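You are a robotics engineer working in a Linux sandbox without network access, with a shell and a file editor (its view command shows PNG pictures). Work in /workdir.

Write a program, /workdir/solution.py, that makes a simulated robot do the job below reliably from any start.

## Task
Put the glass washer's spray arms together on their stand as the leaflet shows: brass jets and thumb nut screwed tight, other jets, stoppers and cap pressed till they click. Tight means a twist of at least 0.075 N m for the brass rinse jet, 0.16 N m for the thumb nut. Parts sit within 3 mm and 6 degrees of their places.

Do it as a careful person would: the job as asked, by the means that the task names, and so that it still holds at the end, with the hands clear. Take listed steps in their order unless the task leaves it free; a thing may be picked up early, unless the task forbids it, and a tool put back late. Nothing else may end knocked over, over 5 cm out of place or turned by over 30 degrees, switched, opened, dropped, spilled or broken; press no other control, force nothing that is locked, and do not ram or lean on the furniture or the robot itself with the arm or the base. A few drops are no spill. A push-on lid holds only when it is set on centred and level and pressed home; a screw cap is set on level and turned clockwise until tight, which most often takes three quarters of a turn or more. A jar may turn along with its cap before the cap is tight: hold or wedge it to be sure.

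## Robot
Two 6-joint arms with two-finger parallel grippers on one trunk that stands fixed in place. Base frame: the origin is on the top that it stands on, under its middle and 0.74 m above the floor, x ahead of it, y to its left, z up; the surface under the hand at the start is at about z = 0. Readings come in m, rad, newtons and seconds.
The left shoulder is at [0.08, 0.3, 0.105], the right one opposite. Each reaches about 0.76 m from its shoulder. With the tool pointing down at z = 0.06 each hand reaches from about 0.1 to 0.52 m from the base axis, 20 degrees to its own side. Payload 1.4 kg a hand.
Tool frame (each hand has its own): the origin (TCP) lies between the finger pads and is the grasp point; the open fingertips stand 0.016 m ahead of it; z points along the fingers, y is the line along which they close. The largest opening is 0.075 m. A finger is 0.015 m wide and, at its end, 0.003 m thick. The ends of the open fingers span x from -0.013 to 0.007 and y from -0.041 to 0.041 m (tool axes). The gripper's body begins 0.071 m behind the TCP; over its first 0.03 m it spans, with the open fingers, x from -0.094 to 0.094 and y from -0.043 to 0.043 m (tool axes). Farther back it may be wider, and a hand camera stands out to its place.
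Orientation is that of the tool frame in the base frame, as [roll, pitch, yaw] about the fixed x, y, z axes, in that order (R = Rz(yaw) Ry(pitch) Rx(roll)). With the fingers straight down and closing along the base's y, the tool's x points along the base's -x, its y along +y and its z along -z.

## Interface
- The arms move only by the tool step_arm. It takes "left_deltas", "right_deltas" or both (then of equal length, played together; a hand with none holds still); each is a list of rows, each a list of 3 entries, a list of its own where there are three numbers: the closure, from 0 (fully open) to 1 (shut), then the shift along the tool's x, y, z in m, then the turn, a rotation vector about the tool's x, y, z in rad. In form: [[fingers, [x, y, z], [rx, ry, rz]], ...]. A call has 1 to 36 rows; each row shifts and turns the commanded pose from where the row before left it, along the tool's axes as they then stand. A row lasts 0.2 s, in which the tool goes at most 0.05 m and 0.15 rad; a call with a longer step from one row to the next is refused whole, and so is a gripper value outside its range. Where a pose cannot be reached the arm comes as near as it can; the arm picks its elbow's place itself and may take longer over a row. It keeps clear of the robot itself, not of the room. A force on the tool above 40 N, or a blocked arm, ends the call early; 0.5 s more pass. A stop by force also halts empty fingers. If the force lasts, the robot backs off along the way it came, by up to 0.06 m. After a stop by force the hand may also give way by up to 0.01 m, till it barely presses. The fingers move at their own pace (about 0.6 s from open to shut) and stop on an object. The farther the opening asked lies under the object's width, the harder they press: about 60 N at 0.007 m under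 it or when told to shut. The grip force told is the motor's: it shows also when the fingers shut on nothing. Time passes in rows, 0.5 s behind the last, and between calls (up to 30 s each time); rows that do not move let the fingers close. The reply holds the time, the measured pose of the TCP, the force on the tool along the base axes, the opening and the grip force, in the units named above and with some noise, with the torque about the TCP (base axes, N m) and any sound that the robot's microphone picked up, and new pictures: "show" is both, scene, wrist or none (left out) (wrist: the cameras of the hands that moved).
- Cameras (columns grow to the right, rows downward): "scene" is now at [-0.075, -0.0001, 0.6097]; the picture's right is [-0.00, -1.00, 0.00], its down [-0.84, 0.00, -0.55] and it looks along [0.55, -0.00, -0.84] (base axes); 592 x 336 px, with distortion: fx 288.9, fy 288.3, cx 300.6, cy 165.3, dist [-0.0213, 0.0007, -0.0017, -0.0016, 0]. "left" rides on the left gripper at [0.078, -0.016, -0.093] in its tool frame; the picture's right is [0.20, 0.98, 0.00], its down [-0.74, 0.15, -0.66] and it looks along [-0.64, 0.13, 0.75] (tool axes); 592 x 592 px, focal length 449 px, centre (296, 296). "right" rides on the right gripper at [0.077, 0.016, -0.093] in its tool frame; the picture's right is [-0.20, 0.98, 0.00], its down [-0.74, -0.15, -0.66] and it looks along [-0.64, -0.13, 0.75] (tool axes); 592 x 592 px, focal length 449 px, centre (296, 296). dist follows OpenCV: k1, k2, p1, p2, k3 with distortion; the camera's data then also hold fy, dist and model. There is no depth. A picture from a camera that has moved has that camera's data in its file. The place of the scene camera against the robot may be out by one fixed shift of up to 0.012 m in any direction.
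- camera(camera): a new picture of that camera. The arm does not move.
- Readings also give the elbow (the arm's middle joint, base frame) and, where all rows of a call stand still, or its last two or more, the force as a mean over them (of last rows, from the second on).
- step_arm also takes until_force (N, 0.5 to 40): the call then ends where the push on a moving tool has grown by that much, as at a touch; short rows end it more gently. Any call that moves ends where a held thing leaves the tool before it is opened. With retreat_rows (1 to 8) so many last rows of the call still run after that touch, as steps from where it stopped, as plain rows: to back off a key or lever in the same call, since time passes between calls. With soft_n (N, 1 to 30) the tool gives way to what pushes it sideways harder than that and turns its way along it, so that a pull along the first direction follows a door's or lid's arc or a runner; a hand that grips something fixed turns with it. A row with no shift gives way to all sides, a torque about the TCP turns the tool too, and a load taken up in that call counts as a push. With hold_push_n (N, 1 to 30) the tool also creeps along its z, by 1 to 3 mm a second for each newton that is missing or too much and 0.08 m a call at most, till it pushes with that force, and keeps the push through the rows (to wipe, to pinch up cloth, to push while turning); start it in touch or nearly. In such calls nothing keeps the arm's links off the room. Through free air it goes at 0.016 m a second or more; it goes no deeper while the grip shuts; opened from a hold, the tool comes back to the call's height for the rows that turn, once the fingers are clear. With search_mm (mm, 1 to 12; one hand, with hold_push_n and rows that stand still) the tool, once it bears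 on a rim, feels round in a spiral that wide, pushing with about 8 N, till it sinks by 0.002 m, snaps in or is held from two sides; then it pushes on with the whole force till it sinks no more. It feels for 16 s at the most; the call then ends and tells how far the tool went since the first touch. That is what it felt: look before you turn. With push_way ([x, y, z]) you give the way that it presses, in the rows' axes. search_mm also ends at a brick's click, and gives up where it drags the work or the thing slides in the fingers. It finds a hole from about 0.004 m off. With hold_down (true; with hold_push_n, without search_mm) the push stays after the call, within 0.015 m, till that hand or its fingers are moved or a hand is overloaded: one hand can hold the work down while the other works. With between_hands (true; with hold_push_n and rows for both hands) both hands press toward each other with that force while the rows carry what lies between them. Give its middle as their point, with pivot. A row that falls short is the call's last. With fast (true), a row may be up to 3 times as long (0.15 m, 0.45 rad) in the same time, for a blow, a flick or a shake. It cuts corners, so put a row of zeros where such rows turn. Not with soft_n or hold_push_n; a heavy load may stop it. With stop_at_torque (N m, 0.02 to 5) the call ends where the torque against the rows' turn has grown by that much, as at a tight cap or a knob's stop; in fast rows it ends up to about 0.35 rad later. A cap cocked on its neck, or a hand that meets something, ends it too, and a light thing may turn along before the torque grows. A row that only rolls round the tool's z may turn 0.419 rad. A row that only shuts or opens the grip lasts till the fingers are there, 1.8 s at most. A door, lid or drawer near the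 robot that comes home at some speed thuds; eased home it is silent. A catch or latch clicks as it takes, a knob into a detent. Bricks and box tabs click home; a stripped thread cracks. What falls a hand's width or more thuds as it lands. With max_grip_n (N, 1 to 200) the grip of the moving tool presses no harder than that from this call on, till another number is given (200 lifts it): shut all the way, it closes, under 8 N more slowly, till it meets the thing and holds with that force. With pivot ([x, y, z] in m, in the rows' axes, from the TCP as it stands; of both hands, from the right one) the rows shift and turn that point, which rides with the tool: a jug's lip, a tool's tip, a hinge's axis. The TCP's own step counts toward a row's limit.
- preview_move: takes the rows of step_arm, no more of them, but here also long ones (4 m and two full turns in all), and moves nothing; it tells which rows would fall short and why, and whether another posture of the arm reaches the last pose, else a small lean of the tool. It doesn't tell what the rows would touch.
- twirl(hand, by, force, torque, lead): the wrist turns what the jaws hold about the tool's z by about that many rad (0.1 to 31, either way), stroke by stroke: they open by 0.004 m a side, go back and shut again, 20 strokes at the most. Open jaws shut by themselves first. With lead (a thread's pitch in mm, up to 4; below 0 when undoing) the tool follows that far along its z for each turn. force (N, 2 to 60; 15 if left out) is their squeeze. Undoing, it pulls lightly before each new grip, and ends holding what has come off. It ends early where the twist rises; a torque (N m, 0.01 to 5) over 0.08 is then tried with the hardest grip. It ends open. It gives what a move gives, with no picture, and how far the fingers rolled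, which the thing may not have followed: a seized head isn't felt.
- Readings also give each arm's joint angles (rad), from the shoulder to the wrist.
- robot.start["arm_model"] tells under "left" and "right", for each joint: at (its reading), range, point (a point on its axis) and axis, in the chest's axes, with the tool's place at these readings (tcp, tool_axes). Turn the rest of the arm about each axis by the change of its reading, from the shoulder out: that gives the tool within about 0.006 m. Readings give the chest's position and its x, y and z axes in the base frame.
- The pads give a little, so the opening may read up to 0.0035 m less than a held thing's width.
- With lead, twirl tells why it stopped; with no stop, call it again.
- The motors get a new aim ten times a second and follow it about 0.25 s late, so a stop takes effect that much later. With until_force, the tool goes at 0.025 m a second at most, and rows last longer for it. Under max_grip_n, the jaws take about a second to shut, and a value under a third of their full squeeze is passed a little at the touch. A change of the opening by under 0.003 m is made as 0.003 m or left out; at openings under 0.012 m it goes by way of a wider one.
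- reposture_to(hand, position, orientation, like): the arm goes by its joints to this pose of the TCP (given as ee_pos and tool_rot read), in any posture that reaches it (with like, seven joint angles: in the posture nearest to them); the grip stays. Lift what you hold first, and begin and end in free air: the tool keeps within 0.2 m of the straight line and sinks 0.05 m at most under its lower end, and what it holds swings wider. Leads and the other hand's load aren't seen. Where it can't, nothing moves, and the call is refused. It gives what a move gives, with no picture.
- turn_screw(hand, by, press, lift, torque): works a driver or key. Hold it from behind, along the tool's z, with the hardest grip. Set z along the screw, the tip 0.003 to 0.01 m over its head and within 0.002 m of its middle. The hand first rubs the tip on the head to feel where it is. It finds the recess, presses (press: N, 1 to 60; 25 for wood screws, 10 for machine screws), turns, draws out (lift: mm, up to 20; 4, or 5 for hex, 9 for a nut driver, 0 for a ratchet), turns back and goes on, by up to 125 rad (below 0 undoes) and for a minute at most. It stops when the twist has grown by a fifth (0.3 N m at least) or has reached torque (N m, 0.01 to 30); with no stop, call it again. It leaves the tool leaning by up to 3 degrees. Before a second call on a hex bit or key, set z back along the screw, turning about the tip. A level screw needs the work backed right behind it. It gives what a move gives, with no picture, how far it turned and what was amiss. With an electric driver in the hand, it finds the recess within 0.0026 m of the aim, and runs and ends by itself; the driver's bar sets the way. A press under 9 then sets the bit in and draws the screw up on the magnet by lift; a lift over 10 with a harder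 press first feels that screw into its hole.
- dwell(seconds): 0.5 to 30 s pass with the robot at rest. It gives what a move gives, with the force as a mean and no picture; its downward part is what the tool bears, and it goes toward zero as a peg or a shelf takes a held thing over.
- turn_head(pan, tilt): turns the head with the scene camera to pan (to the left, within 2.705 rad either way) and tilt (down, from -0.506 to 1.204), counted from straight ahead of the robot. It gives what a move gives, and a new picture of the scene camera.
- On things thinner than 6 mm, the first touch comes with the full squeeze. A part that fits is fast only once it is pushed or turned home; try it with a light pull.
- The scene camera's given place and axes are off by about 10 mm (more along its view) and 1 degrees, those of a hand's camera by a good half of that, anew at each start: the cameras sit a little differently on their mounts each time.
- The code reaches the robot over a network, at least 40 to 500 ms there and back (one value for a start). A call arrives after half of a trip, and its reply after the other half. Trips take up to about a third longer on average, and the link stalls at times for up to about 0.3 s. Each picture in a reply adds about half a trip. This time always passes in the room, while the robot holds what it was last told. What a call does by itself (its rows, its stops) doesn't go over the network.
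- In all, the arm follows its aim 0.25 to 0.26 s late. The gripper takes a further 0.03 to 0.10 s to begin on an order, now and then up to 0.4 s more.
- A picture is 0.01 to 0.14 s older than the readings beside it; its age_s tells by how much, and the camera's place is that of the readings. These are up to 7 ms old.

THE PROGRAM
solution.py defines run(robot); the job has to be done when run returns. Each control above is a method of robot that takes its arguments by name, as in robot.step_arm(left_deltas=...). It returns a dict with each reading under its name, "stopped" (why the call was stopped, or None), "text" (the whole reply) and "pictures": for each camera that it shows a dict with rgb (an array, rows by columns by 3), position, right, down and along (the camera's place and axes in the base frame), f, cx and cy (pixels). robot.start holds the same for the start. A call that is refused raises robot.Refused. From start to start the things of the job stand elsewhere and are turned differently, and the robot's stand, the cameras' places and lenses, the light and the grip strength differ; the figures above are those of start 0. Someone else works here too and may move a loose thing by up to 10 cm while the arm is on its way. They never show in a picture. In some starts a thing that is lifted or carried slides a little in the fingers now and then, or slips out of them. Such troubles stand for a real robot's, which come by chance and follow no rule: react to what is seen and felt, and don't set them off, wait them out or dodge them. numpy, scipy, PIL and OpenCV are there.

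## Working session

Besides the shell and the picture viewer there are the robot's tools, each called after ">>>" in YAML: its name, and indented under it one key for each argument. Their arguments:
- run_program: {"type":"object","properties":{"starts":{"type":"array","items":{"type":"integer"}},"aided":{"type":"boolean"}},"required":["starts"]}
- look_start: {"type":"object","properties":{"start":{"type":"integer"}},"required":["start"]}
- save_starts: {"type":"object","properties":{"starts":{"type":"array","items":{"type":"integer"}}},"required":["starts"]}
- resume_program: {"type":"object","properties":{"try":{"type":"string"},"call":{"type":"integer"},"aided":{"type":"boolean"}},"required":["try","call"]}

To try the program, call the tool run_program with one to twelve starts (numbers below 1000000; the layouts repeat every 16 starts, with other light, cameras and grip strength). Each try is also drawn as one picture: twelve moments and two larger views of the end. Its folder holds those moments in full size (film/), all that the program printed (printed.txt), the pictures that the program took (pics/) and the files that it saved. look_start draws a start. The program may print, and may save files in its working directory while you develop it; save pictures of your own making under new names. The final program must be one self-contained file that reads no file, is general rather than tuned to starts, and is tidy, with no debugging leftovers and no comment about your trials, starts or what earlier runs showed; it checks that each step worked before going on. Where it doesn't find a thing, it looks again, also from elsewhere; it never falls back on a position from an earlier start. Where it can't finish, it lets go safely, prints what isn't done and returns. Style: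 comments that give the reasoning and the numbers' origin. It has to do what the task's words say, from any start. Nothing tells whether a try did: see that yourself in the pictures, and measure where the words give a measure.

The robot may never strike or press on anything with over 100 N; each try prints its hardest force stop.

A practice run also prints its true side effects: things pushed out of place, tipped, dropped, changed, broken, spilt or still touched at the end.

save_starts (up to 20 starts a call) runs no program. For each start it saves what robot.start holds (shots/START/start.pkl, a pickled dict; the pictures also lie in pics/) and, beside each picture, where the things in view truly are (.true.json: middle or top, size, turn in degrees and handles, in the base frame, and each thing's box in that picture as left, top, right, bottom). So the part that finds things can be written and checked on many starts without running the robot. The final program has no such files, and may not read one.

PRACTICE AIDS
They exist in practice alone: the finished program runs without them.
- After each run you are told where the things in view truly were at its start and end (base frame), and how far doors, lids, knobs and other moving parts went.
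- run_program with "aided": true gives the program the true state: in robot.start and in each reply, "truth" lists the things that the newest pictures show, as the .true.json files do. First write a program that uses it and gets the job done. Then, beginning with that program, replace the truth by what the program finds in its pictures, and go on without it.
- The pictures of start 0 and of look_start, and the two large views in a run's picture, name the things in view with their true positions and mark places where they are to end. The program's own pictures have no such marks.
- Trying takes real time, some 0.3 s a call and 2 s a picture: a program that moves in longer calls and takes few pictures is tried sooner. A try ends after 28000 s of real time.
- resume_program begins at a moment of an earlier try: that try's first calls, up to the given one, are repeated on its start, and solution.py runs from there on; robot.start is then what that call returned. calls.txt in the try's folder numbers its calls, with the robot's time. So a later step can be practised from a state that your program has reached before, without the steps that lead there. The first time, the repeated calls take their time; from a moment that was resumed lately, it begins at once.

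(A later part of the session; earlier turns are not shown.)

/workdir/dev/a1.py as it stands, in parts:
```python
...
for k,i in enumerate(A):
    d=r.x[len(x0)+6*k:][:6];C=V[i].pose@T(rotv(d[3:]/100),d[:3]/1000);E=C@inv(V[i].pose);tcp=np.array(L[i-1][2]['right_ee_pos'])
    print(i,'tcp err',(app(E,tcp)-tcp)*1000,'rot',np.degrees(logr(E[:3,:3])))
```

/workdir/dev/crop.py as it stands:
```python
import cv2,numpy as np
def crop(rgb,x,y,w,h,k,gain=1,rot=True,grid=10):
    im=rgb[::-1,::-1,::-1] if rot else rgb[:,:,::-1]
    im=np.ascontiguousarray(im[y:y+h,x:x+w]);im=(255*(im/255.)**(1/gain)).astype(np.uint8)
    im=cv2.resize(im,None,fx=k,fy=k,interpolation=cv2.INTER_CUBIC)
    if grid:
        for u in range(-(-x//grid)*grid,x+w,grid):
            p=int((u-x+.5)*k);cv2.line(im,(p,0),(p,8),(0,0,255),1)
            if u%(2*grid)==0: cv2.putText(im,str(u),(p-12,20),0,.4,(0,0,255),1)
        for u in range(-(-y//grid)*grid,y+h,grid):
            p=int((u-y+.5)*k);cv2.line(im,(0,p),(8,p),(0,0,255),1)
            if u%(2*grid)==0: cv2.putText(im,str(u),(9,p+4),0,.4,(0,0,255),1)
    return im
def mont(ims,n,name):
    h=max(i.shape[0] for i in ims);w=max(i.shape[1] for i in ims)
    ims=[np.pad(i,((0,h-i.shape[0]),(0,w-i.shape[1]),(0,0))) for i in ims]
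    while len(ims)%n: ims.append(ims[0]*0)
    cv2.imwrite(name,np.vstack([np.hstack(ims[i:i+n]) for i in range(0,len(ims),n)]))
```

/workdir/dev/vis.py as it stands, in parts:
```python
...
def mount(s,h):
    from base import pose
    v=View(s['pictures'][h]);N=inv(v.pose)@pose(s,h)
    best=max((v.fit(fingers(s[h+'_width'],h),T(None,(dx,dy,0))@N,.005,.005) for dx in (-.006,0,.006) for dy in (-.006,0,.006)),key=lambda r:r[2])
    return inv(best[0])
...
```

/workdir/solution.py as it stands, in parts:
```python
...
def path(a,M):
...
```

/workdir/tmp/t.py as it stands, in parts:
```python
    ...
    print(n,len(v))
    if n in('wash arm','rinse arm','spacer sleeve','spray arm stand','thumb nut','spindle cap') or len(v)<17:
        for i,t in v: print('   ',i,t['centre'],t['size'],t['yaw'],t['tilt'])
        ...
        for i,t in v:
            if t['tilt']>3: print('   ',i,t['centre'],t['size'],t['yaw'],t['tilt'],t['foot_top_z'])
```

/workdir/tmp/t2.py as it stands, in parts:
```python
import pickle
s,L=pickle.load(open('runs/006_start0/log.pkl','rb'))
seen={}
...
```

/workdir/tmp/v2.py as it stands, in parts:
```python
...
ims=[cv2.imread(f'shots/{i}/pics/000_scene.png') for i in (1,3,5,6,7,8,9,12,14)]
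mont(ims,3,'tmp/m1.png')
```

>>> run_program:
  starts: [3,4,5,8,9,14,15,2]
  aided: true

```text
start 3: the program ran to its end; ended at 55 s after 49 calls; force stops 0; side effects: none; picture: runs/010_start3/film.png
truly, at the start (base frame, m): spray arm stand middle [0.325, -0.105, 0.074], turned -90.0 degrees; bearing ring middle [0.357, 0.368, 0.013], turned -112.0 degrees; bearing ring middle [0.303, 0.186, 0.013], turned -114.0 degrees; bearing ring middle [0.37, 0.089, 0.005], turned -126.0 degrees; spacer sleeve middle [0.45, 0.187, 0.019], turned -8.0 degrees; wash arm middle [0.325, 0.335, 0.032], turned 0.0 degrees; rinse arm middle [0.278, 0.209, 0.023], turned -53.0 degrees; drive jet middle [0.264, -0.525, 0.017], turned -55.0 degrees; wash jet middle [0.526, -0.465, 0.009], turned -88.0 degrees; wash jet middle [0.434, -0.526, 0.017], turned 121.0 degrees; wash jet middle [0.369, -0.394, 0.017], turned -7.0 degrees; wash jet middle [0.291, -0.39, 0.017], turned 87.0 degrees; drive jet middle [0.25, -0.308, 0.017], turned 10.0 degrees; end stopper middle [0.155, -0.325, 0.011], turned 80.0 degrees; end stopper middle [0.22, -0.37, 0.021], turned -90.0 degrees; brass rinse jet middle [0.292, -0.31, 0.017], turned -90.0 degrees
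truly, at the end (base frame, m): bearing ring middle [0.357, 0.368, 0.013], turned -112.0 degrees; spacer sleeve middle [0.45, 0.187, 0.019], turned -8.0 degrees; wash arm middle [0.325, 0.335, 0.032], turned 0.0 degrees; rinse arm middle [0.278, 0.209, 0.023], turned -53.0 degrees; arm board middle [0.325, 0.255, 0.013], turned -90.0 degrees; orange napkin middle [0.263, -0.662, 0.018], its own corners [[0.248, -0.771, 0.001], [0.201, -0.676, 0.001], [0.213, -0.585, 0.001], [0.299, -0.652, 0.0]], 22% lying open; laundry tub middle [0.29, 0.535, 0.043], turned 180.0 degrees; leaflet middle [0.605, -0.075, 0.133], turned -90.0 degrees
real 1665.8689885139465 1754.0013103485107

start 4: the program ran to its end; ended at 61 s after 67 calls; force stops 0; side effects: none; picture: runs/010_start4/film.png
truly, at the start (base frame, m): spray arm stand middle [0.325, -0.105, 0.074], turned -90.0 degrees; bearing ring middle [0.169, 0.237, 0.013], turned -79.0 degrees; bearing ring middle [0.445, 0.079, 0.005], turned 20.0 degrees; bearing ring middle [0.277, 0.082, 0.005], turned 18.0 degrees; spacer sleeve middle [0.433, 0.145, 0.019], turned -38.0 degrees; wash arm middle [0.317, 0.339, 0.032], turned -1.0 degrees; rinse arm middle [0.315, 0.249, 0.031], turned -91.0 degrees; drive jet middle [0.496, -0.381, 0.009], turned 78.0 degrees; wash jet middle [0.318, -0.569, 0.009], turned 155.0 degrees; wash jet middle [0.502, -0.481, 0.009], turned 93.0 degrees; wash jet middle [0.343, -0.316, 0.017], turned 159.0 degrees; wash jet middle [0.33, -0.363, 0.017], turned 112.0 degrees; drive jet middle [0.331, -0.404, 0.017], turned -50.0 degrees; end stopper middle [0.211, -0.471, 0.019], turned -118.0 degrees; end stopper middle [0.182, -0.41, 0.019], turned 36.0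 degrees; brass rinse jet middle [0.28, -0.404, 0.017], turned -27.0 degrees
truly, at the end (base frame, m): spacer sleeve middle [0.433, 0.145, 0.019], turned -38.0 degrees; wash arm middle [0.317, 0.339, 0.032], turned -1.0 degrees; rinse arm middle [0.315, 0.249, 0.031], turned -91.0 degrees; arm board middle [0.315, 0.259, 0.013], turned -91.0 degrees; orange napkin middle [0.263, -0.662, 0.018], its own corners [[0.248, -0.771, 0.001], [0.201, -0.676, 0.001], [0.213, -0.585, 0.001], [0.299, -0.652, 0.0]], 22% lying open; laundry tub middle [0.29, 0.535, 0.043], turned 180.0 degrees; leaflet middle [0.603, -0.03, 0.133], turned -90.0 degrees
real 1666.1312699317932 1768.1744701862335

start 5: the program ran to its end; ended at 58 s after 55 calls; force stops 0; side effects: none; picture: runs/010_start5/film.png
truly, at the start (base frame, m): spray arm stand middle [0.325, -0.105, 0.074], turned -90.0 degrees; bearing ring middle [0.194, 0.293, 0.013], turned 86.0 degrees; bearing ring middle [0.294, 0.082, 0.005], turned 35.0 degrees; bearing ring middle [0.29, 0.201, 0.013], turned -29.0 degrees; spacer sleeve middle [0.339, 0.372, 0.019], turned 8.0 degrees; wash arm middle [0.37, 0.279, 0.022], turned 176.0 degrees; rinse arm middle [0.261, 0.164, 0.024], turned -72.0 degrees; drive jet middle [0.257, -0.279, 0.017], turned -115.0 degrees; wash jet middle [0.399, -0.508, 0.017], turned -137.0 degrees; wash jet middle [0.365, -0.31, 0.017], turned -90.0 degrees; wash jet middle [0.34, -0.434, 0.017], turned -2.0 degrees; drive jet middle [0.269, -0.435, 0.017], turned 122.0 degrees; end stopper middle [0.461, -0.469, 0.019], turned 166.0 degrees; end stopper middle [0.311, -0.278, 0.019], turned -28.0 degrees; brass rinse jet middle [0.299, -0.331,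 0.017], turned -90.0 degrees; brass rinse jet middle [0.247, -0.351, 0.017], turned 174.0 degrees
truly, at the end (base frame, m): spacer sleeve middle [0.339, 0.372, 0.019], turned 8.0 degrees; wash arm middle [0.37, 0.279, 0.022], turned 176.0 degrees; rinse arm middle [0.261, 0.164, 0.024], turned -72.0 degrees; arm board middle [0.325, 0.255, 0.013], turned -90.0 degrees; orange napkin middle [0.263, -0.662, 0.018], its own corners [[0.248, -0.771, 0.001], [0.201, -0.676, 0.001], [0.213, -0.585, 0.001], [0.299, -0.652, 0.0]], 22% lying open; red staff t-shirt middle [0.312, 0.543, 0.048], its own corners (two of the hem, then the upper outer ends) [[0.304, 0.637, 0.007], [0.332, 0.533, 0.006], [0.183, 0.624, 0.016], [0.372, 0.612, 0.005]], the middle of its top edge [0.28, 0.433, 0.009], 12% lying open; laundry tub middle [0.29, 0.535, 0.043], turned 180.0 degrees; leaflet middle [0.598, -0.058, 0.133], turned -91.0 degrees
real 1708.0065848827362 1801.4448599815369

start 8: the program ran to its end; ended at 56 s after 55 calls; force stops 0; side effects: none; picture: runs/010_start8/film.png
truly, at the start (base frame, m): spray arm stand middle [0.34, -0.123, 0.074], turned 90.0 degrees; bearing ring middle [0.216, 0.222, 0.013], turned 75.0 degrees; bearing ring middle [0.315, 0.112, 0.013], turned 163.0 degrees; bearing ring middle [0.303, 0.162, 0.013], turned -98.0 degrees; spacer sleeve middle [0.406, 0.344, 0.016], turned 103.0 degrees; wash arm middle [0.325, 0.285, 0.032], turned 0.0 degrees; rinse arm middle [0.325, 0.195, 0.031], turned -90.0 degrees; drive jet middle [0.389, -0.352, 0.017], turned -61.0 degrees; wash jet middle [0.415, -0.534, 0.017], turned -44.0 degrees; wash jet middle [0.201, -0.455, 0.017], turned -85.0 degrees; wash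 jet middle [0.333, -0.36, 0.017], turned -54.0 degrees; wash jet middle [0.273, -0.44, 0.017], turned 179.0 degrees; drive jet middle [0.27, -0.402, 0.017], turned 66.0 degrees; end stopper middle [0.128, -0.568, 0.011], turned -63.0 degrees; end stopper middle [0.196, -0.498, 0.019], turned -131.0 degrees; brass rinse jet middle [0.349, -0.414, 0.017], turned 3.0 degrees
truly, at the end (base frame, m): spacer sleeve middle [0.406, 0.344, 0.016], turned 103.0 degrees; wash arm middle [0.325, 0.285, 0.032], turned 0.0 degrees; rinse arm middle [0.325, 0.195, 0.031], turned -90.0 degrees; end stopper middle [0.128, -0.568, 0.011], turned -63.0 degrees; arm board middle [0.325, 0.205, 0.013], turned -90.0 degrees; red staff t-shirt middle [0.312, 0.493, 0.048], its own corners (two of the hem, then the upper outer ends) [[0.304, 0.587, 0.007], [0.332, 0.483, 0.006], [0.183, 0.574, 0.016], [0.372, 0.562, 0.005]], the middle of its top edge [0.28, 0.383, 0.009], 12% lying open; laundry tub middle [0.29, 0.485, 0.043], turned 180.0 degrees; orange napkin middle [0.263, -0.712, 0.018], its own corners [[0.248, -0.821, 0.001], [0.201, -0.726, 0.001], [0.213, -0.635, 0.001], [0.299, -0.702, 0.0]], 22% lying open; jet board middle [0.325, -0.45, 0.01], turned -90.0 degrees
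real 1665.9093120098114 1755.967633008957

start 9: the program ran to its end; ended at 60 s after 55 calls; force stops 0; side effects: none; picture: runs/010_start9/film.png
truly, at the start (base frame, m): spray arm stand middle [0.325, -0.105, 0.074], turned -90.0 degrees; bearing ring middle [0.277, 0.271, 0.013], turned -27.0 degrees; bearing ring middle [0.369, 0.218, 0.013], turned 170.0 degrees; bearing ring middle [0.353, 0.164, 0.013], turned -89.0 degrees; spacer sleeve middle [0.45, 0.104, 0.013], turned 6.0 degrees; wash arm middle [0.326, 0.338, 0.032], turned 1.0 degrees; rinse arm middle [0.259, 0.202, 0.021], turned 54.0 degrees; drive jet middle [0.183, -0.277, 0.017], turned 14.0 degrees; wash jet middle [0.49, -0.31, 0.009], turned 99.0 degrees; wash jet middle [0.163, -0.485, 0.009], turned 0.0 degrees; wash jet middle [0.36, -0.355, 0.017], turned 105.0 degrees; wash jet middle [0.314, -0.376, 0.017], turned -34.0 degrees; drive jet middle [0.327, -0.322, 0.017], turned -90.0 degrees; end stopper middle [0.179, -0.315, 0.019], turned -24.0 degrees; brass rinse jet middle [0.279, -0.331, 0.017], turned -42.0 degrees; brass rinse jet middle [0.337, -0.412, 0.017], turned -118.0 degrees
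truly, at the end (base frame, m): bearing ring middle [0.369, 0.218, 0.013], turned 170.0 degrees; bearing ring middle [0.353, 0.164, 0.013], turned -89.0 degrees; wash arm middle [0.326, 0.338, 0.032], turned 1.0 degrees; arm board middle [0.327, 0.258, 0.013], turned -89.0 degrees; orange napkin middle [0.263, -0.662, 0.018], its own corners [[0.248, -0.771, 0.001], [0.201, -0.676, 0.001], [0.213, -0.585, 0.001], [0.299, -0.652, 0.0]], 22% lying open; laundry tub middle [0.29, 0.535, 0.043], turned 180.0 degrees; leaflet middle [0.599, -0.053, 0.133], turned -90.0 degrees
real 1663.953510761261 1757.8484337329865

start 14: the program ran to its end; ended at 70 s after 61 calls; force stops 0; side effects: none; picture: runs/010_start14/film.png
truly, at the start (base frame, m): spray arm stand middle [0.325, -0.105, 0.074], turned -90.0 degrees; bearing ring middle [0.378, 0.38, 0.013], turned -76.0 degrees; bearing ring middle [0.298, 0.214, 0.013], turned -73.0 degrees; bearing ring middle [0.347, 0.08, 0.005], turned 16.0 degrees; spacer sleeve middle [0.421, 0.111, 0.011], turned -172.0 degrees; wash arm middle [0.325, 0.335, 0.032], turned 0.0 degrees; rinse arm middle [0.325, 0.245, 0.031], turned -90.0 degrees; drive jet middle [0.433, -0.358, 0.017], turned 37.0 degrees; wash jet middle [0.461, -0.419, 0.017], turned 173.0 degrees; wash jet middle [0.23, -0.332, 0.017], turned 66.0 degrees; wash jet middle [0.365, -0.31, 0.017], turned -90.0 degrees; wash jet middle [0.344, -0.378, 0.017], turned -165.0 degrees; drive jet middle [0.332, -0.33, 0.017], turned 169.0 degrees; end stopper middle [0.125, -0.484, 0.011], turned 39.0 degrees; brass rinse jet middle [0.257, -0.375, 0.017], turned -155.0 degrees; brass rinse jet middle [0.295, -0.353, 0.017], turned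 -158.0 degrees
truly, at the end (base frame, m): bearing ring middle [0.378, 0.38, 0.013], turned -76.0 degrees; wash arm middle [0.325, 0.335, 0.032], turned 0.0 degrees; rinse arm middle [0.325, 0.245, 0.031], turned -90.0 degrees; arm board middle [0.325, 0.255, 0.013], turned -90.0 degrees; orange napkin middle [0.263, -0.662, 0.018], its own corners [[0.248, -0.771, 0.001], [0.201, -0.676, 0.001], [0.213, -0.585, 0.001], [0.299, -0.652, 0.0]], 22% lying open; laundry tub middle [0.29, 0.535, 0.043], turned 180.0 degrees
real 1706.3766400814056 1816.097927570343

start 15: the program ran to its end; ended at 48 s after 49 calls; force stops 0; side effects: none; picture: runs/010_start15/film.png
truly, at the start (base frame, m): spray arm stand middle [0.325, -0.105, 0.074], turned -90.0 degrees; bearing ring middle [0.285, 0.297, 0.013], turned 90.0 degrees; bearing ring middle [0.312, 0.095, 0.005], turned -5.0 degrees; bearing ring middle [0.35, 0.16, 0.013], turned -90.0 degrees; spacer sleeve middle [0.334, 0.393, 0.016], turned 5.0 degrees; wash arm middle [0.325, 0.335, 0.032], turned 0.0 degrees; rinse arm middle [0.325, 0.245, 0.031], turned -90.0 degrees; drive jet middle [0.381, -0.375, 0.017], turned -159.0 degrees; wash jet middle [0.435, -0.365, 0.017], turned 92.0 degrees; wash jet middle [0.188, -0.497, 0.017], turned 133.0 degrees; wash jet middle [0.365, -0.31, 0.017], turned -90.0 degrees; wash jet middle [0.343, -0.372, 0.017], turned 43.0 degrees; drive jet middle [0.334, -0.413, 0.017], turned -4.0 degrees; end stopper middle [0.167, -0.295, 0.011], turned -44.0 degrees; brass rinse jet middle [0.32, -0.308, 0.017], turned -10.0 degrees; brass rinse jet middle [0.278, -0.328, 0.017], turned 178.0 degrees
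truly, at the end (base frame, m): bearing ring middle [0.35, 0.16, 0.013], turned -90.0 degrees; spacer sleeve middle [0.334, 0.393, 0.016], turned 5.0 degrees; wash arm middle [0.325, 0.335, 0.032], turned 0.0 degrees; rinse arm middle [0.325, 0.245, 0.031], turned -90.0 degrees; arm board middle [0.325, 0.255, 0.013], turned -90.0 degrees; orange napkin middle [0.263, -0.662, 0.018], its own corners [[0.248, -0.771, 0.001], [0.201, -0.676, 0.001], [0.213, -0.585, 0.001], [0.299, -0.652, 0.0]], 22% lying open; laundry tub middle [0.29, 0.535, 0.043], turned 180.0 degrees; leaflet middle [0.604, -0.031, 0.133], turned -89.0 degrees
real 1706.4184122085571 1801.4589929580688

start 2: the program ran to its end; ended at 47 s after 55 calls; force stops 0; side effects: none; picture: runs/010_start2/film.png
truly, at the start (base frame, m): spray arm stand middle [0.328, -0.103, 0.074], turned -91.0 degrees; bearing ring middle [0.342, 0.301, 0.013], turned 89.0 degrees; bearing ring middle [0.357, 0.125, 0.011], turned -169.0 degrees; bearing ring middle [0.26, 0.085, 0.005], turned -83.0 degrees; spacer sleeve middle [0.456, 0.149, 0.019], turned 3.0 degrees; wash arm middle [0.336, 0.341, 0.032], turned -3.0 degrees; rinse arm middle [0.331, 0.251, 0.031], turned -93.0 degrees; drive jet middle [0.408, -0.341, 0.017], turned 53.0 degrees; wash jet middle [0.289, -0.318, 0.017], turned -17.0 degrees; wash jet middle [0.328, -0.318, 0.017], turned 109.0 degrees; drive jet middle [0.365, -0.43, 0.017], turned -90.0 degrees; end stopper middle [0.197, -0.299, 0.019], turned 9.0 degrees; brass rinse jet middle [0.364, -0.377, 0.017], turned 71.0 degrees; brass rinse jet middle [0.278, -0.381, 0.017], turned -31.0 degrees; brass rinse jet middle [0.322, -0.403, 0.017],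 turned -98.0 degrees; brass rinse jet middle [0.461, -0.329, 0.017], turned 83.0 degrees
truly, at the end (base frame, m): bearing ring middle [0.342, 0.301, 0.013], turned 89.0 degrees; spacer sleeve middle [0.456, 0.149, 0.019], turned 3.0 degrees; wash arm middle [0.336, 0.341, 0.032], turned -3.0 degrees; rinse arm middle [0.331, 0.251, 0.031], turned -93.0 degrees; arm board middle [0.332, 0.261, 0.013], turned -93.0 degrees; orange napkin middle [0.263, -0.662, 0.018], its own corners [[0.248, -0.771, 0.001], [0.201, -0.676, 0.001], [0.213, -0.585, 0.001], [0.299, -0.652, 0.0]], 22% lying open; red staff t-shirt middle [0.312, 0.543, 0.048], its own corners (two of the hem, then the upper outer ends) [[0.304, 0.637, 0.007], [0.332, 0.533, 0.006], [0.183, 0.624, 0.016], [0.372, 0.612, 0.005]], the middle of its top edge [0.28, 0.433, 0.009], 12% lying open; laundry tub middle [0.29, 0.535, 0.043], turned 180.0 degrees; leaflet middle [0.607, -0.048, 0.133], turned -90.0 degrees
real 1706.4353556632996 1792.5778110027313
```

```bash
cd /workdir; cat > tmp/v3.py <<'E'
import pickle,sys,glob;sys.path.insert(0,'dev')
from vis import *
from crop import *
from base import pose
ims=[];al={}
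for f in sorted(glob.glob('runs/0[01][09]_start*/log.pkl')):
    s,L=pickle.load(open(f,'rb'));st=int(f.split('start')[1].split('/')[0])
    for i,l in enumerate(L):
        r=l[2]
        for t in r.get('truth') or []: al[st,t['name'],tuple(t['centre'])]=t
        for h,p in (r.get('pictures') or {}).items():
            if h=='scene' or '010' not in f: continue
            if r[h+'_ee_pos'][2]<.115:
                im=crop(p['rgb'],150,280,300,300,1,1.2,grid=0);cv2.putText(im,f'{st} {i}',(5,20),0,.7,(0,0,255),2);ims.append(im)
print(len(ims));mont(ims,6,'tmp/m1.png')
pickle.dump(al,open('tmp/truth.pkl','wb'))
for k in sorted(al):
    t=al[k]
    if (k[1] in('thumb nut','spindle cap','brass rinse jet','end stopper','wash jet','drive jet') and t['tilt']>0) or (k[0]==3 and k[1] in ('thumb nut','spindle cap','arm board','jet board','laundry tub','leaflet')): print(k,t['size'],t['yaw'],t['tilt'],t['foot_top_z'])
E
python3 tmp/v3.py
```

```text
33
(0, 'thumb nut', (0.17, -0.374, 0.013)) [0.034, 0.034, 0.014] 164.0 25 [-0.002, 0.028]
(1, 'brass rinse jet', (0.51, -0.493, 0.009)) [0.017, 0.02, 0.018] -174.0 90 [-0.004, 0.021]
(2, 'thumb nut', (0.295, -0.536, 0.013)) [0.034, 0.034, 0.014] 173.0 24 [-0.001, 0.027]
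(3, 'arm board', (0.325, 0.255, 0.013)) [0.26, 0.3, 0.025] -90.0 0 [0.0, 0.025]
(3, 'end stopper', (0.155, -0.325, 0.011)) [0.022, 0.021, 0.022] 80.0 90 [-0.004, 0.025]
(3, 'jet board', (0.325, -0.4, 0.01)) [0.26, 0.3, 0.019] -90.0 0 [0.0, 0.019]
(3, 'laundry tub', (0.29, 0.535, 0.043)) [0.29, 0.22, 0.085] 180.0 0 [0.0, 0.085]
(3, 'leaflet', (0.605, -0.075, 0.133)) [0.42, 0.193, 0.265] -90.0 0 [0.0, 0.265]
(3, 'spindle cap', (0.451, -0.405, 0.016)) [0.018, 0.018, 0.016] -31.0 0 [0.008, 0.024]
(3, 'wash jet', (0.526, -0.465, 0.009)) [0.018, 0.018, 0.017] -88.0 90 [-0.001, 0.019]
(3, 'wash jet', (0.532, -0.467, 0.009)) [0.018, 0.018, 0.017] -87.0 90 [-0.001, 0.019]
(3, 'wash jet', (0.585, -0.49, 0.009)) [0.018, 0.018, 0.017] -86.0 88 [-0.003, 0.021]
(4, 'brass rinse jet', (0.513, -0.298, 0.009)) [0.017, 0.02, 0.018] -172.0 90 [-0.004, 0.021]
(4, 'drive jet', (0.496, -0.381, 0.009)) [0.018, 0.018, 0.017] 78.0 90 [-0.004, 0.021]
(4, 'thumb nut', (0.175, -0.291, 0.013)) [0.034, 0.034, 0.014] -65.0 23 [-0.002, 0.028]
(4, 'wash jet', (0.318, -0.569, 0.009)) [0.018, 0.018, 0.017] 155.0 180 [0.0, 0.017]
(4, 'wash jet', (0.502, -0.481, 0.009)) [0.018, 0.018, 0.017] 93.0 180 [0.0, 0.017]
(5, 'thumb nut', (0.479, -0.324, 0.014)) [0.034, 0.034, 0.014] -31.0 26 [-0.003, 0.03]
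(5, 'wash jet', (0.13, -0.478, 0.009)) [0.018, 0.018, 0.017] -80.0 90 [-0.001, 0.019]
(6, 'drive jet', (0.436, -0.544, 0.009)) [0.018, 0.018, 0.017] -179.0 90 [-0.002, 0.02]
(6, 'end stopper', (0.128, -0.34, 0.011)) [0.022, 0.021, 0.022] -64.0 180 [0.0, 0.022]
(6, 'wash jet', (0.33, -0.564, 0.009)) [0.018, 0.018, 0.017] -166.0 180 [0.0, 0.017]
(8, 'end stopper', (0.128, -0.568, 0.011)) [0.022, 0.021, 0.022] -63.0 180 [0.0, 0.022]
(8, 'thumb nut', (0.486, -0.57, 0.012)) [0.034, 0.034, 0.014] -98.0 18 [-0.001, 0.024]
(9, 'wash jet', (0.49, -0.31, 0.009)) [0.018, 0.018, 0.017] 99.0 90 [-0.002, 0.02]
(10, 'thumb nut', (0.17, -0.463, 0.013)) [0.034, 0.034, 0.014] 66.0 24 [-0.002, 0.029]
(11, 'brass rinse jet', (0.186, -0.554, 0.009)) [0.017, 0.02, 0.018] -35.0 90 [0.0, 0.017]
(14, 'brass rinse jet', (0.412, -0.545, 0.009)) [0.017, 0.02, 0.018] 147.0 90 [-0.004, 0.021]
(14, 'end stopper', (0.125, -0.484, 0.011)) [0.022, 0.021, 0.022] 39.0 180 [0.0, 0.022]
```

View /workdir/tmp/m1.png

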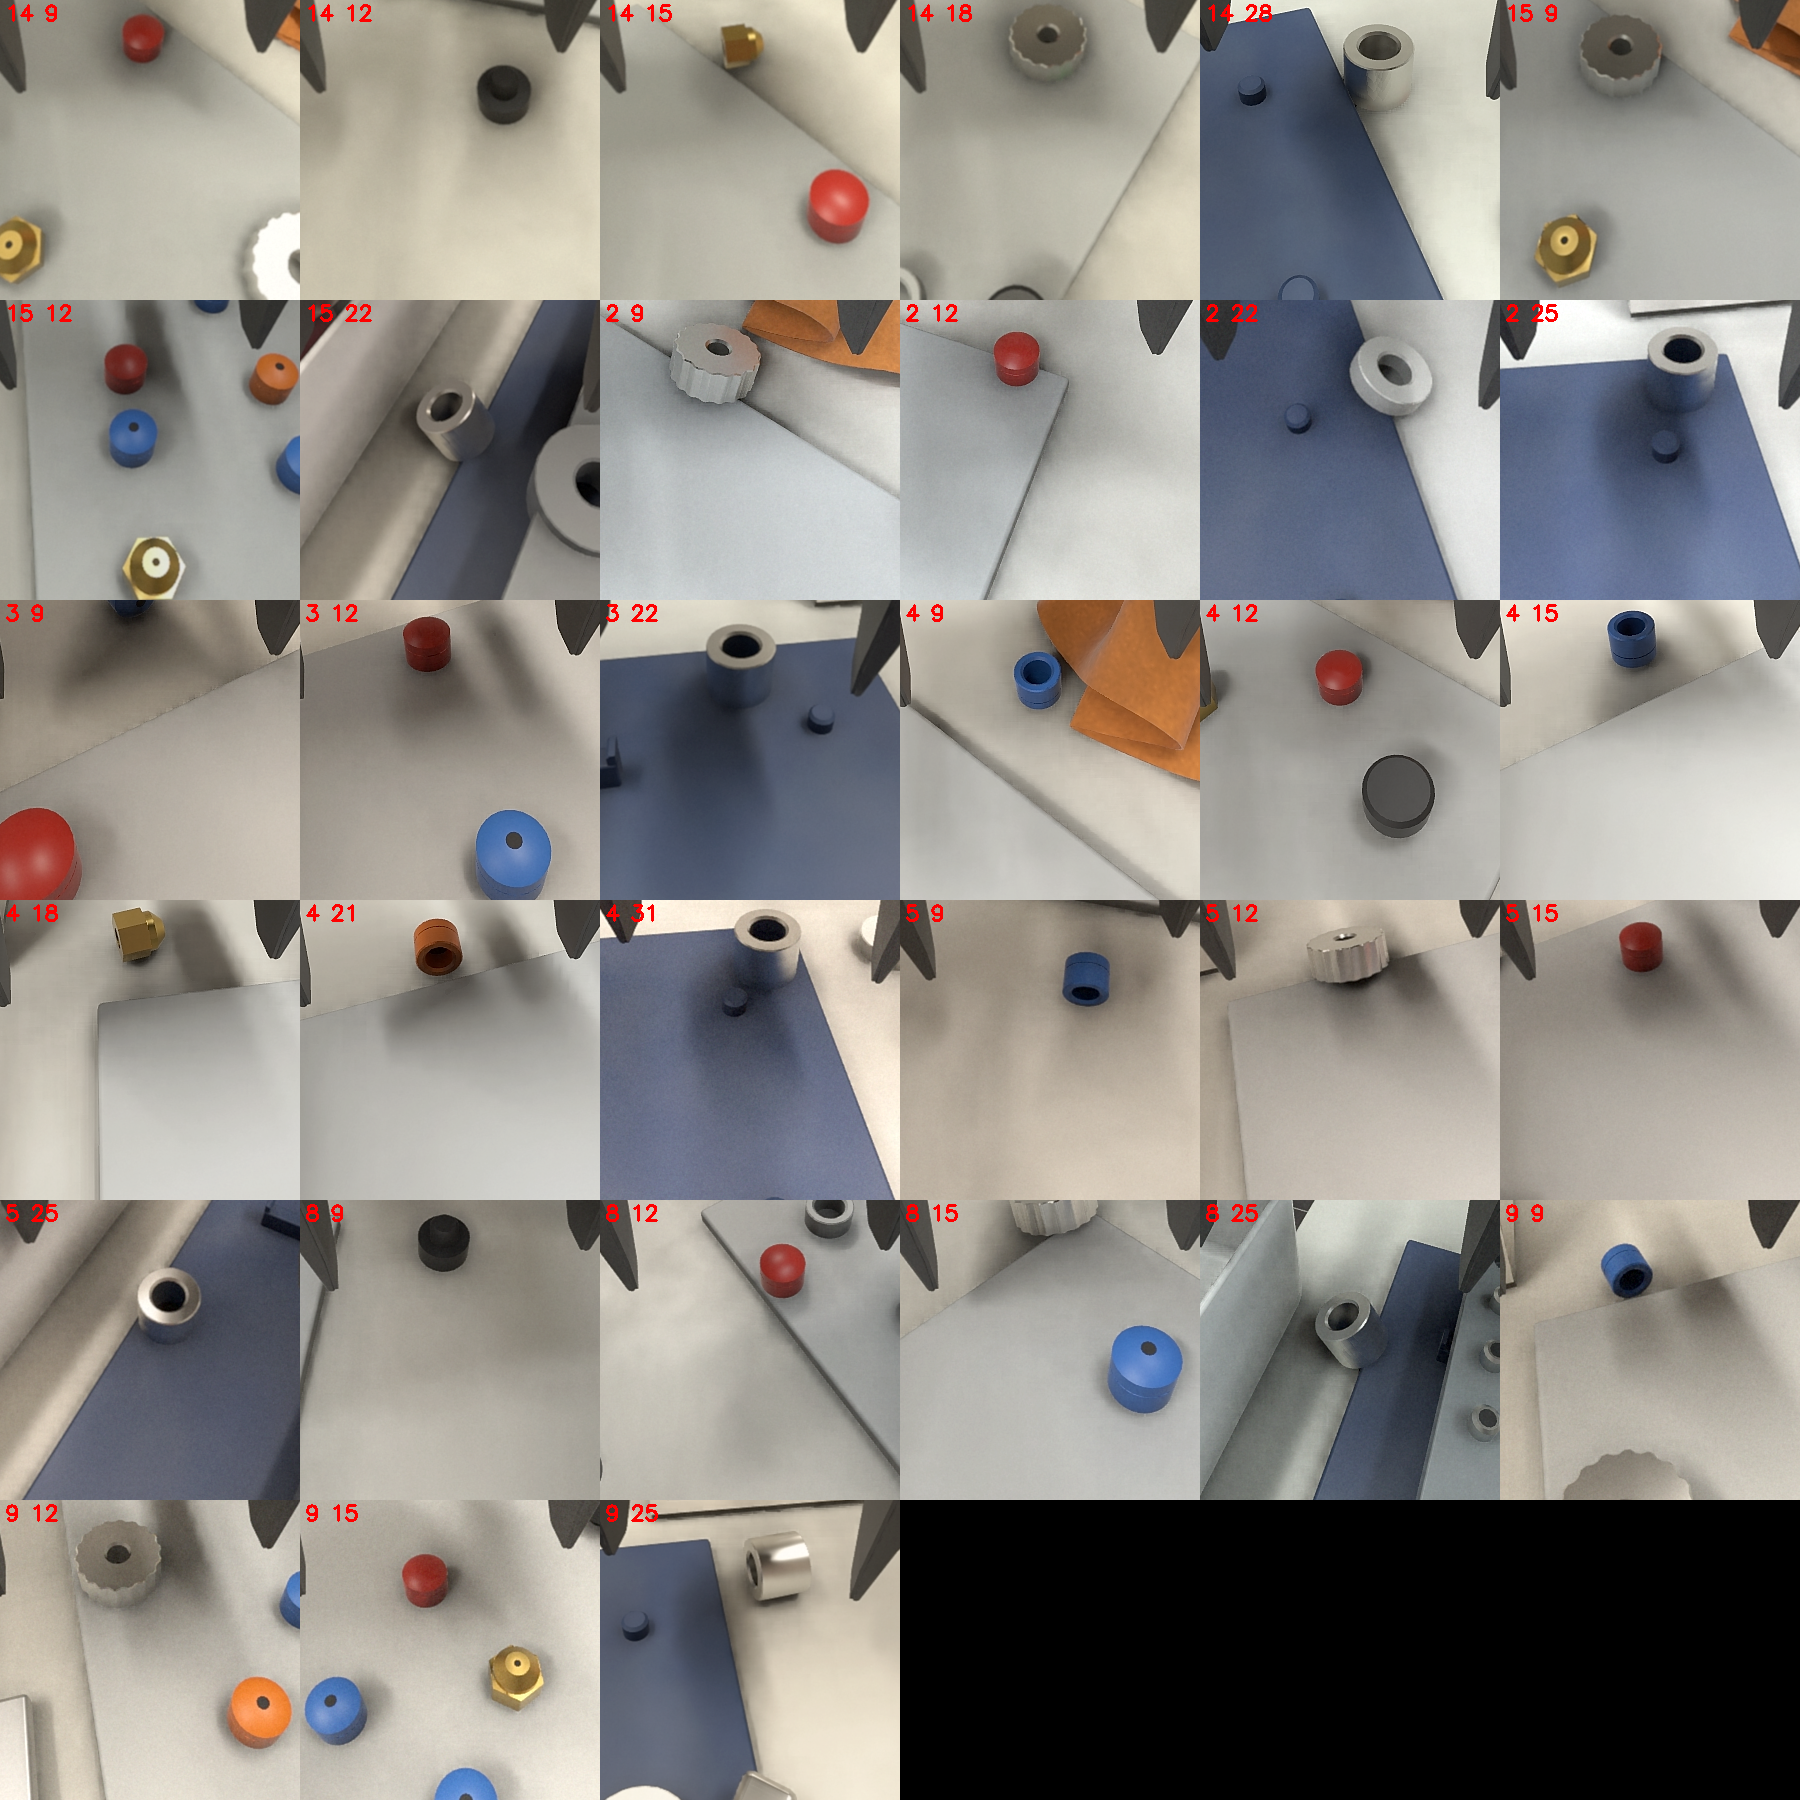

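```bash
cd /workdir; cat > tmp/v1.py <<'E'
import pickle,sys;sys.path.insert(0,'dev')
from crop import *
s,L=pickle.load(open('runs/006_start0/log.pkl','rb'))
ims=[]
for i,l in enumerate(L):
    p=l[2].get('pictures') or {}
    if i<25: continue
    for h in p:
        im=(p[h]['rgb'][::-1,::-1,::-1] if h!='scene' else p[h]['rgb'][:,:,::-1]).copy();im=(255*(im/255.)**.6).astype(np.uint8);cv2.putText(im,f'{i} {h}',(10,30),0,1,(0,0,255),2);ims.append(im)
        print(i,h,l[2]['left_ee_pos'],l[2]['left_tool_rot'],l[2]['right_ee_pos'],l[2]['right_tool_rot'],l[2]['right_width'])
mont(ims,3,'tmp/m1.png')
E
python3 tmp/v1.py
```

```text
25 left [0.2009, 0.1615, 0.1538] [-3.136, 0.508, 1.59] [0.191, -0.128, 0.1482] [3.131, 0.527, -2.56] 0.0749Traceback (most recent call last):
  File "/workdir/tmp/v1.py", line 10, in <module>
    print(i,h,l[2]['left_ee_pos'],l[2]['left_tool_rot'],l[2]['right_ee_pos'],l[2]['right_tool_rot'],l[2]['right_width'])
              ~~~~^^^^^^^^^^^^^^^
KeyError: 'left_ee_pos'
```

View /workdir/tmp/m1.png

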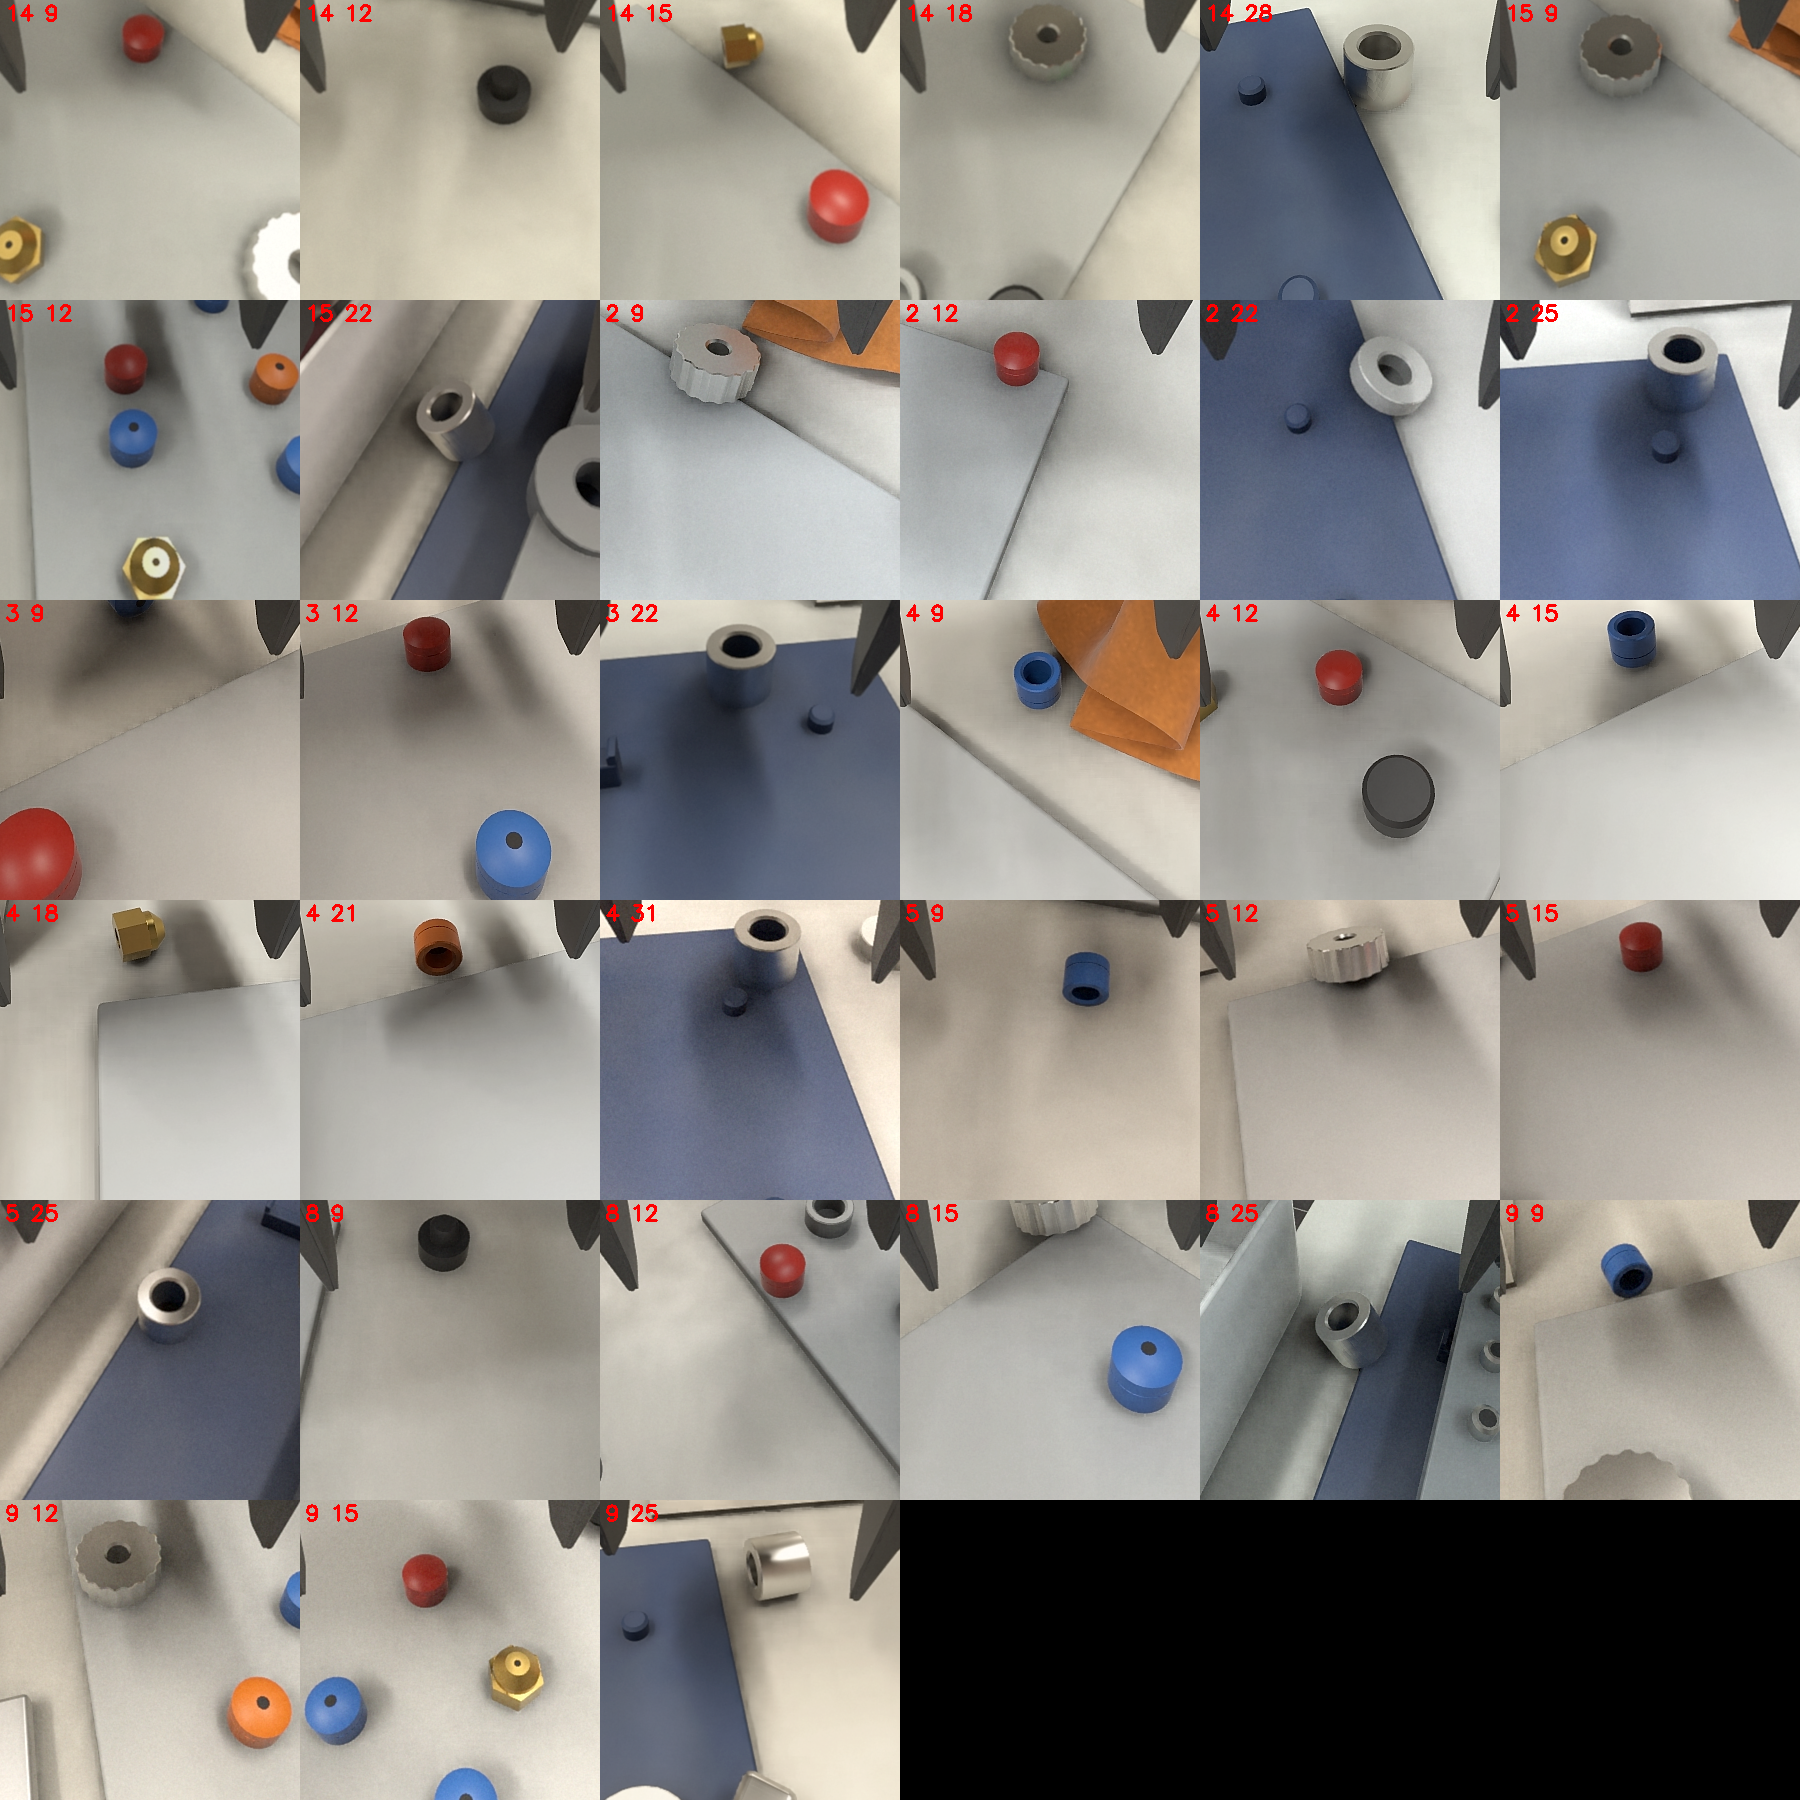

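```bash
cd /workdir; sed -i "s/        print(i,h,l.*/        print(i,h,[l[2].get(k) for k in ('left_ee_pos','left_tool_rot','right_ee_pos','right_tool_rot','right_width')])/; s/if i<25/if i<26/" tmp/v1.py; python3 tmp/v1.py
```

```text
27 left [None, None, None, None, None]
29 left [None, None, None, None, None]
30 left [[0.1641, 0.1591, 0.202], [3.112, 0.866, 1.553], [0.1885, -0.0595, 0.1196], [-3.131, 0.003, -1.707], 0.0749]
31 right [[0.1639, 0.1591, 0.2017], [3.114, 0.866, 1.555], [0.1883, -0.0548, 0.1173], [-3.133, 0.002, -3.07], 0.0]
32 left [None, None, None, None, None]
33 scene [None, None, None, None, None]
```

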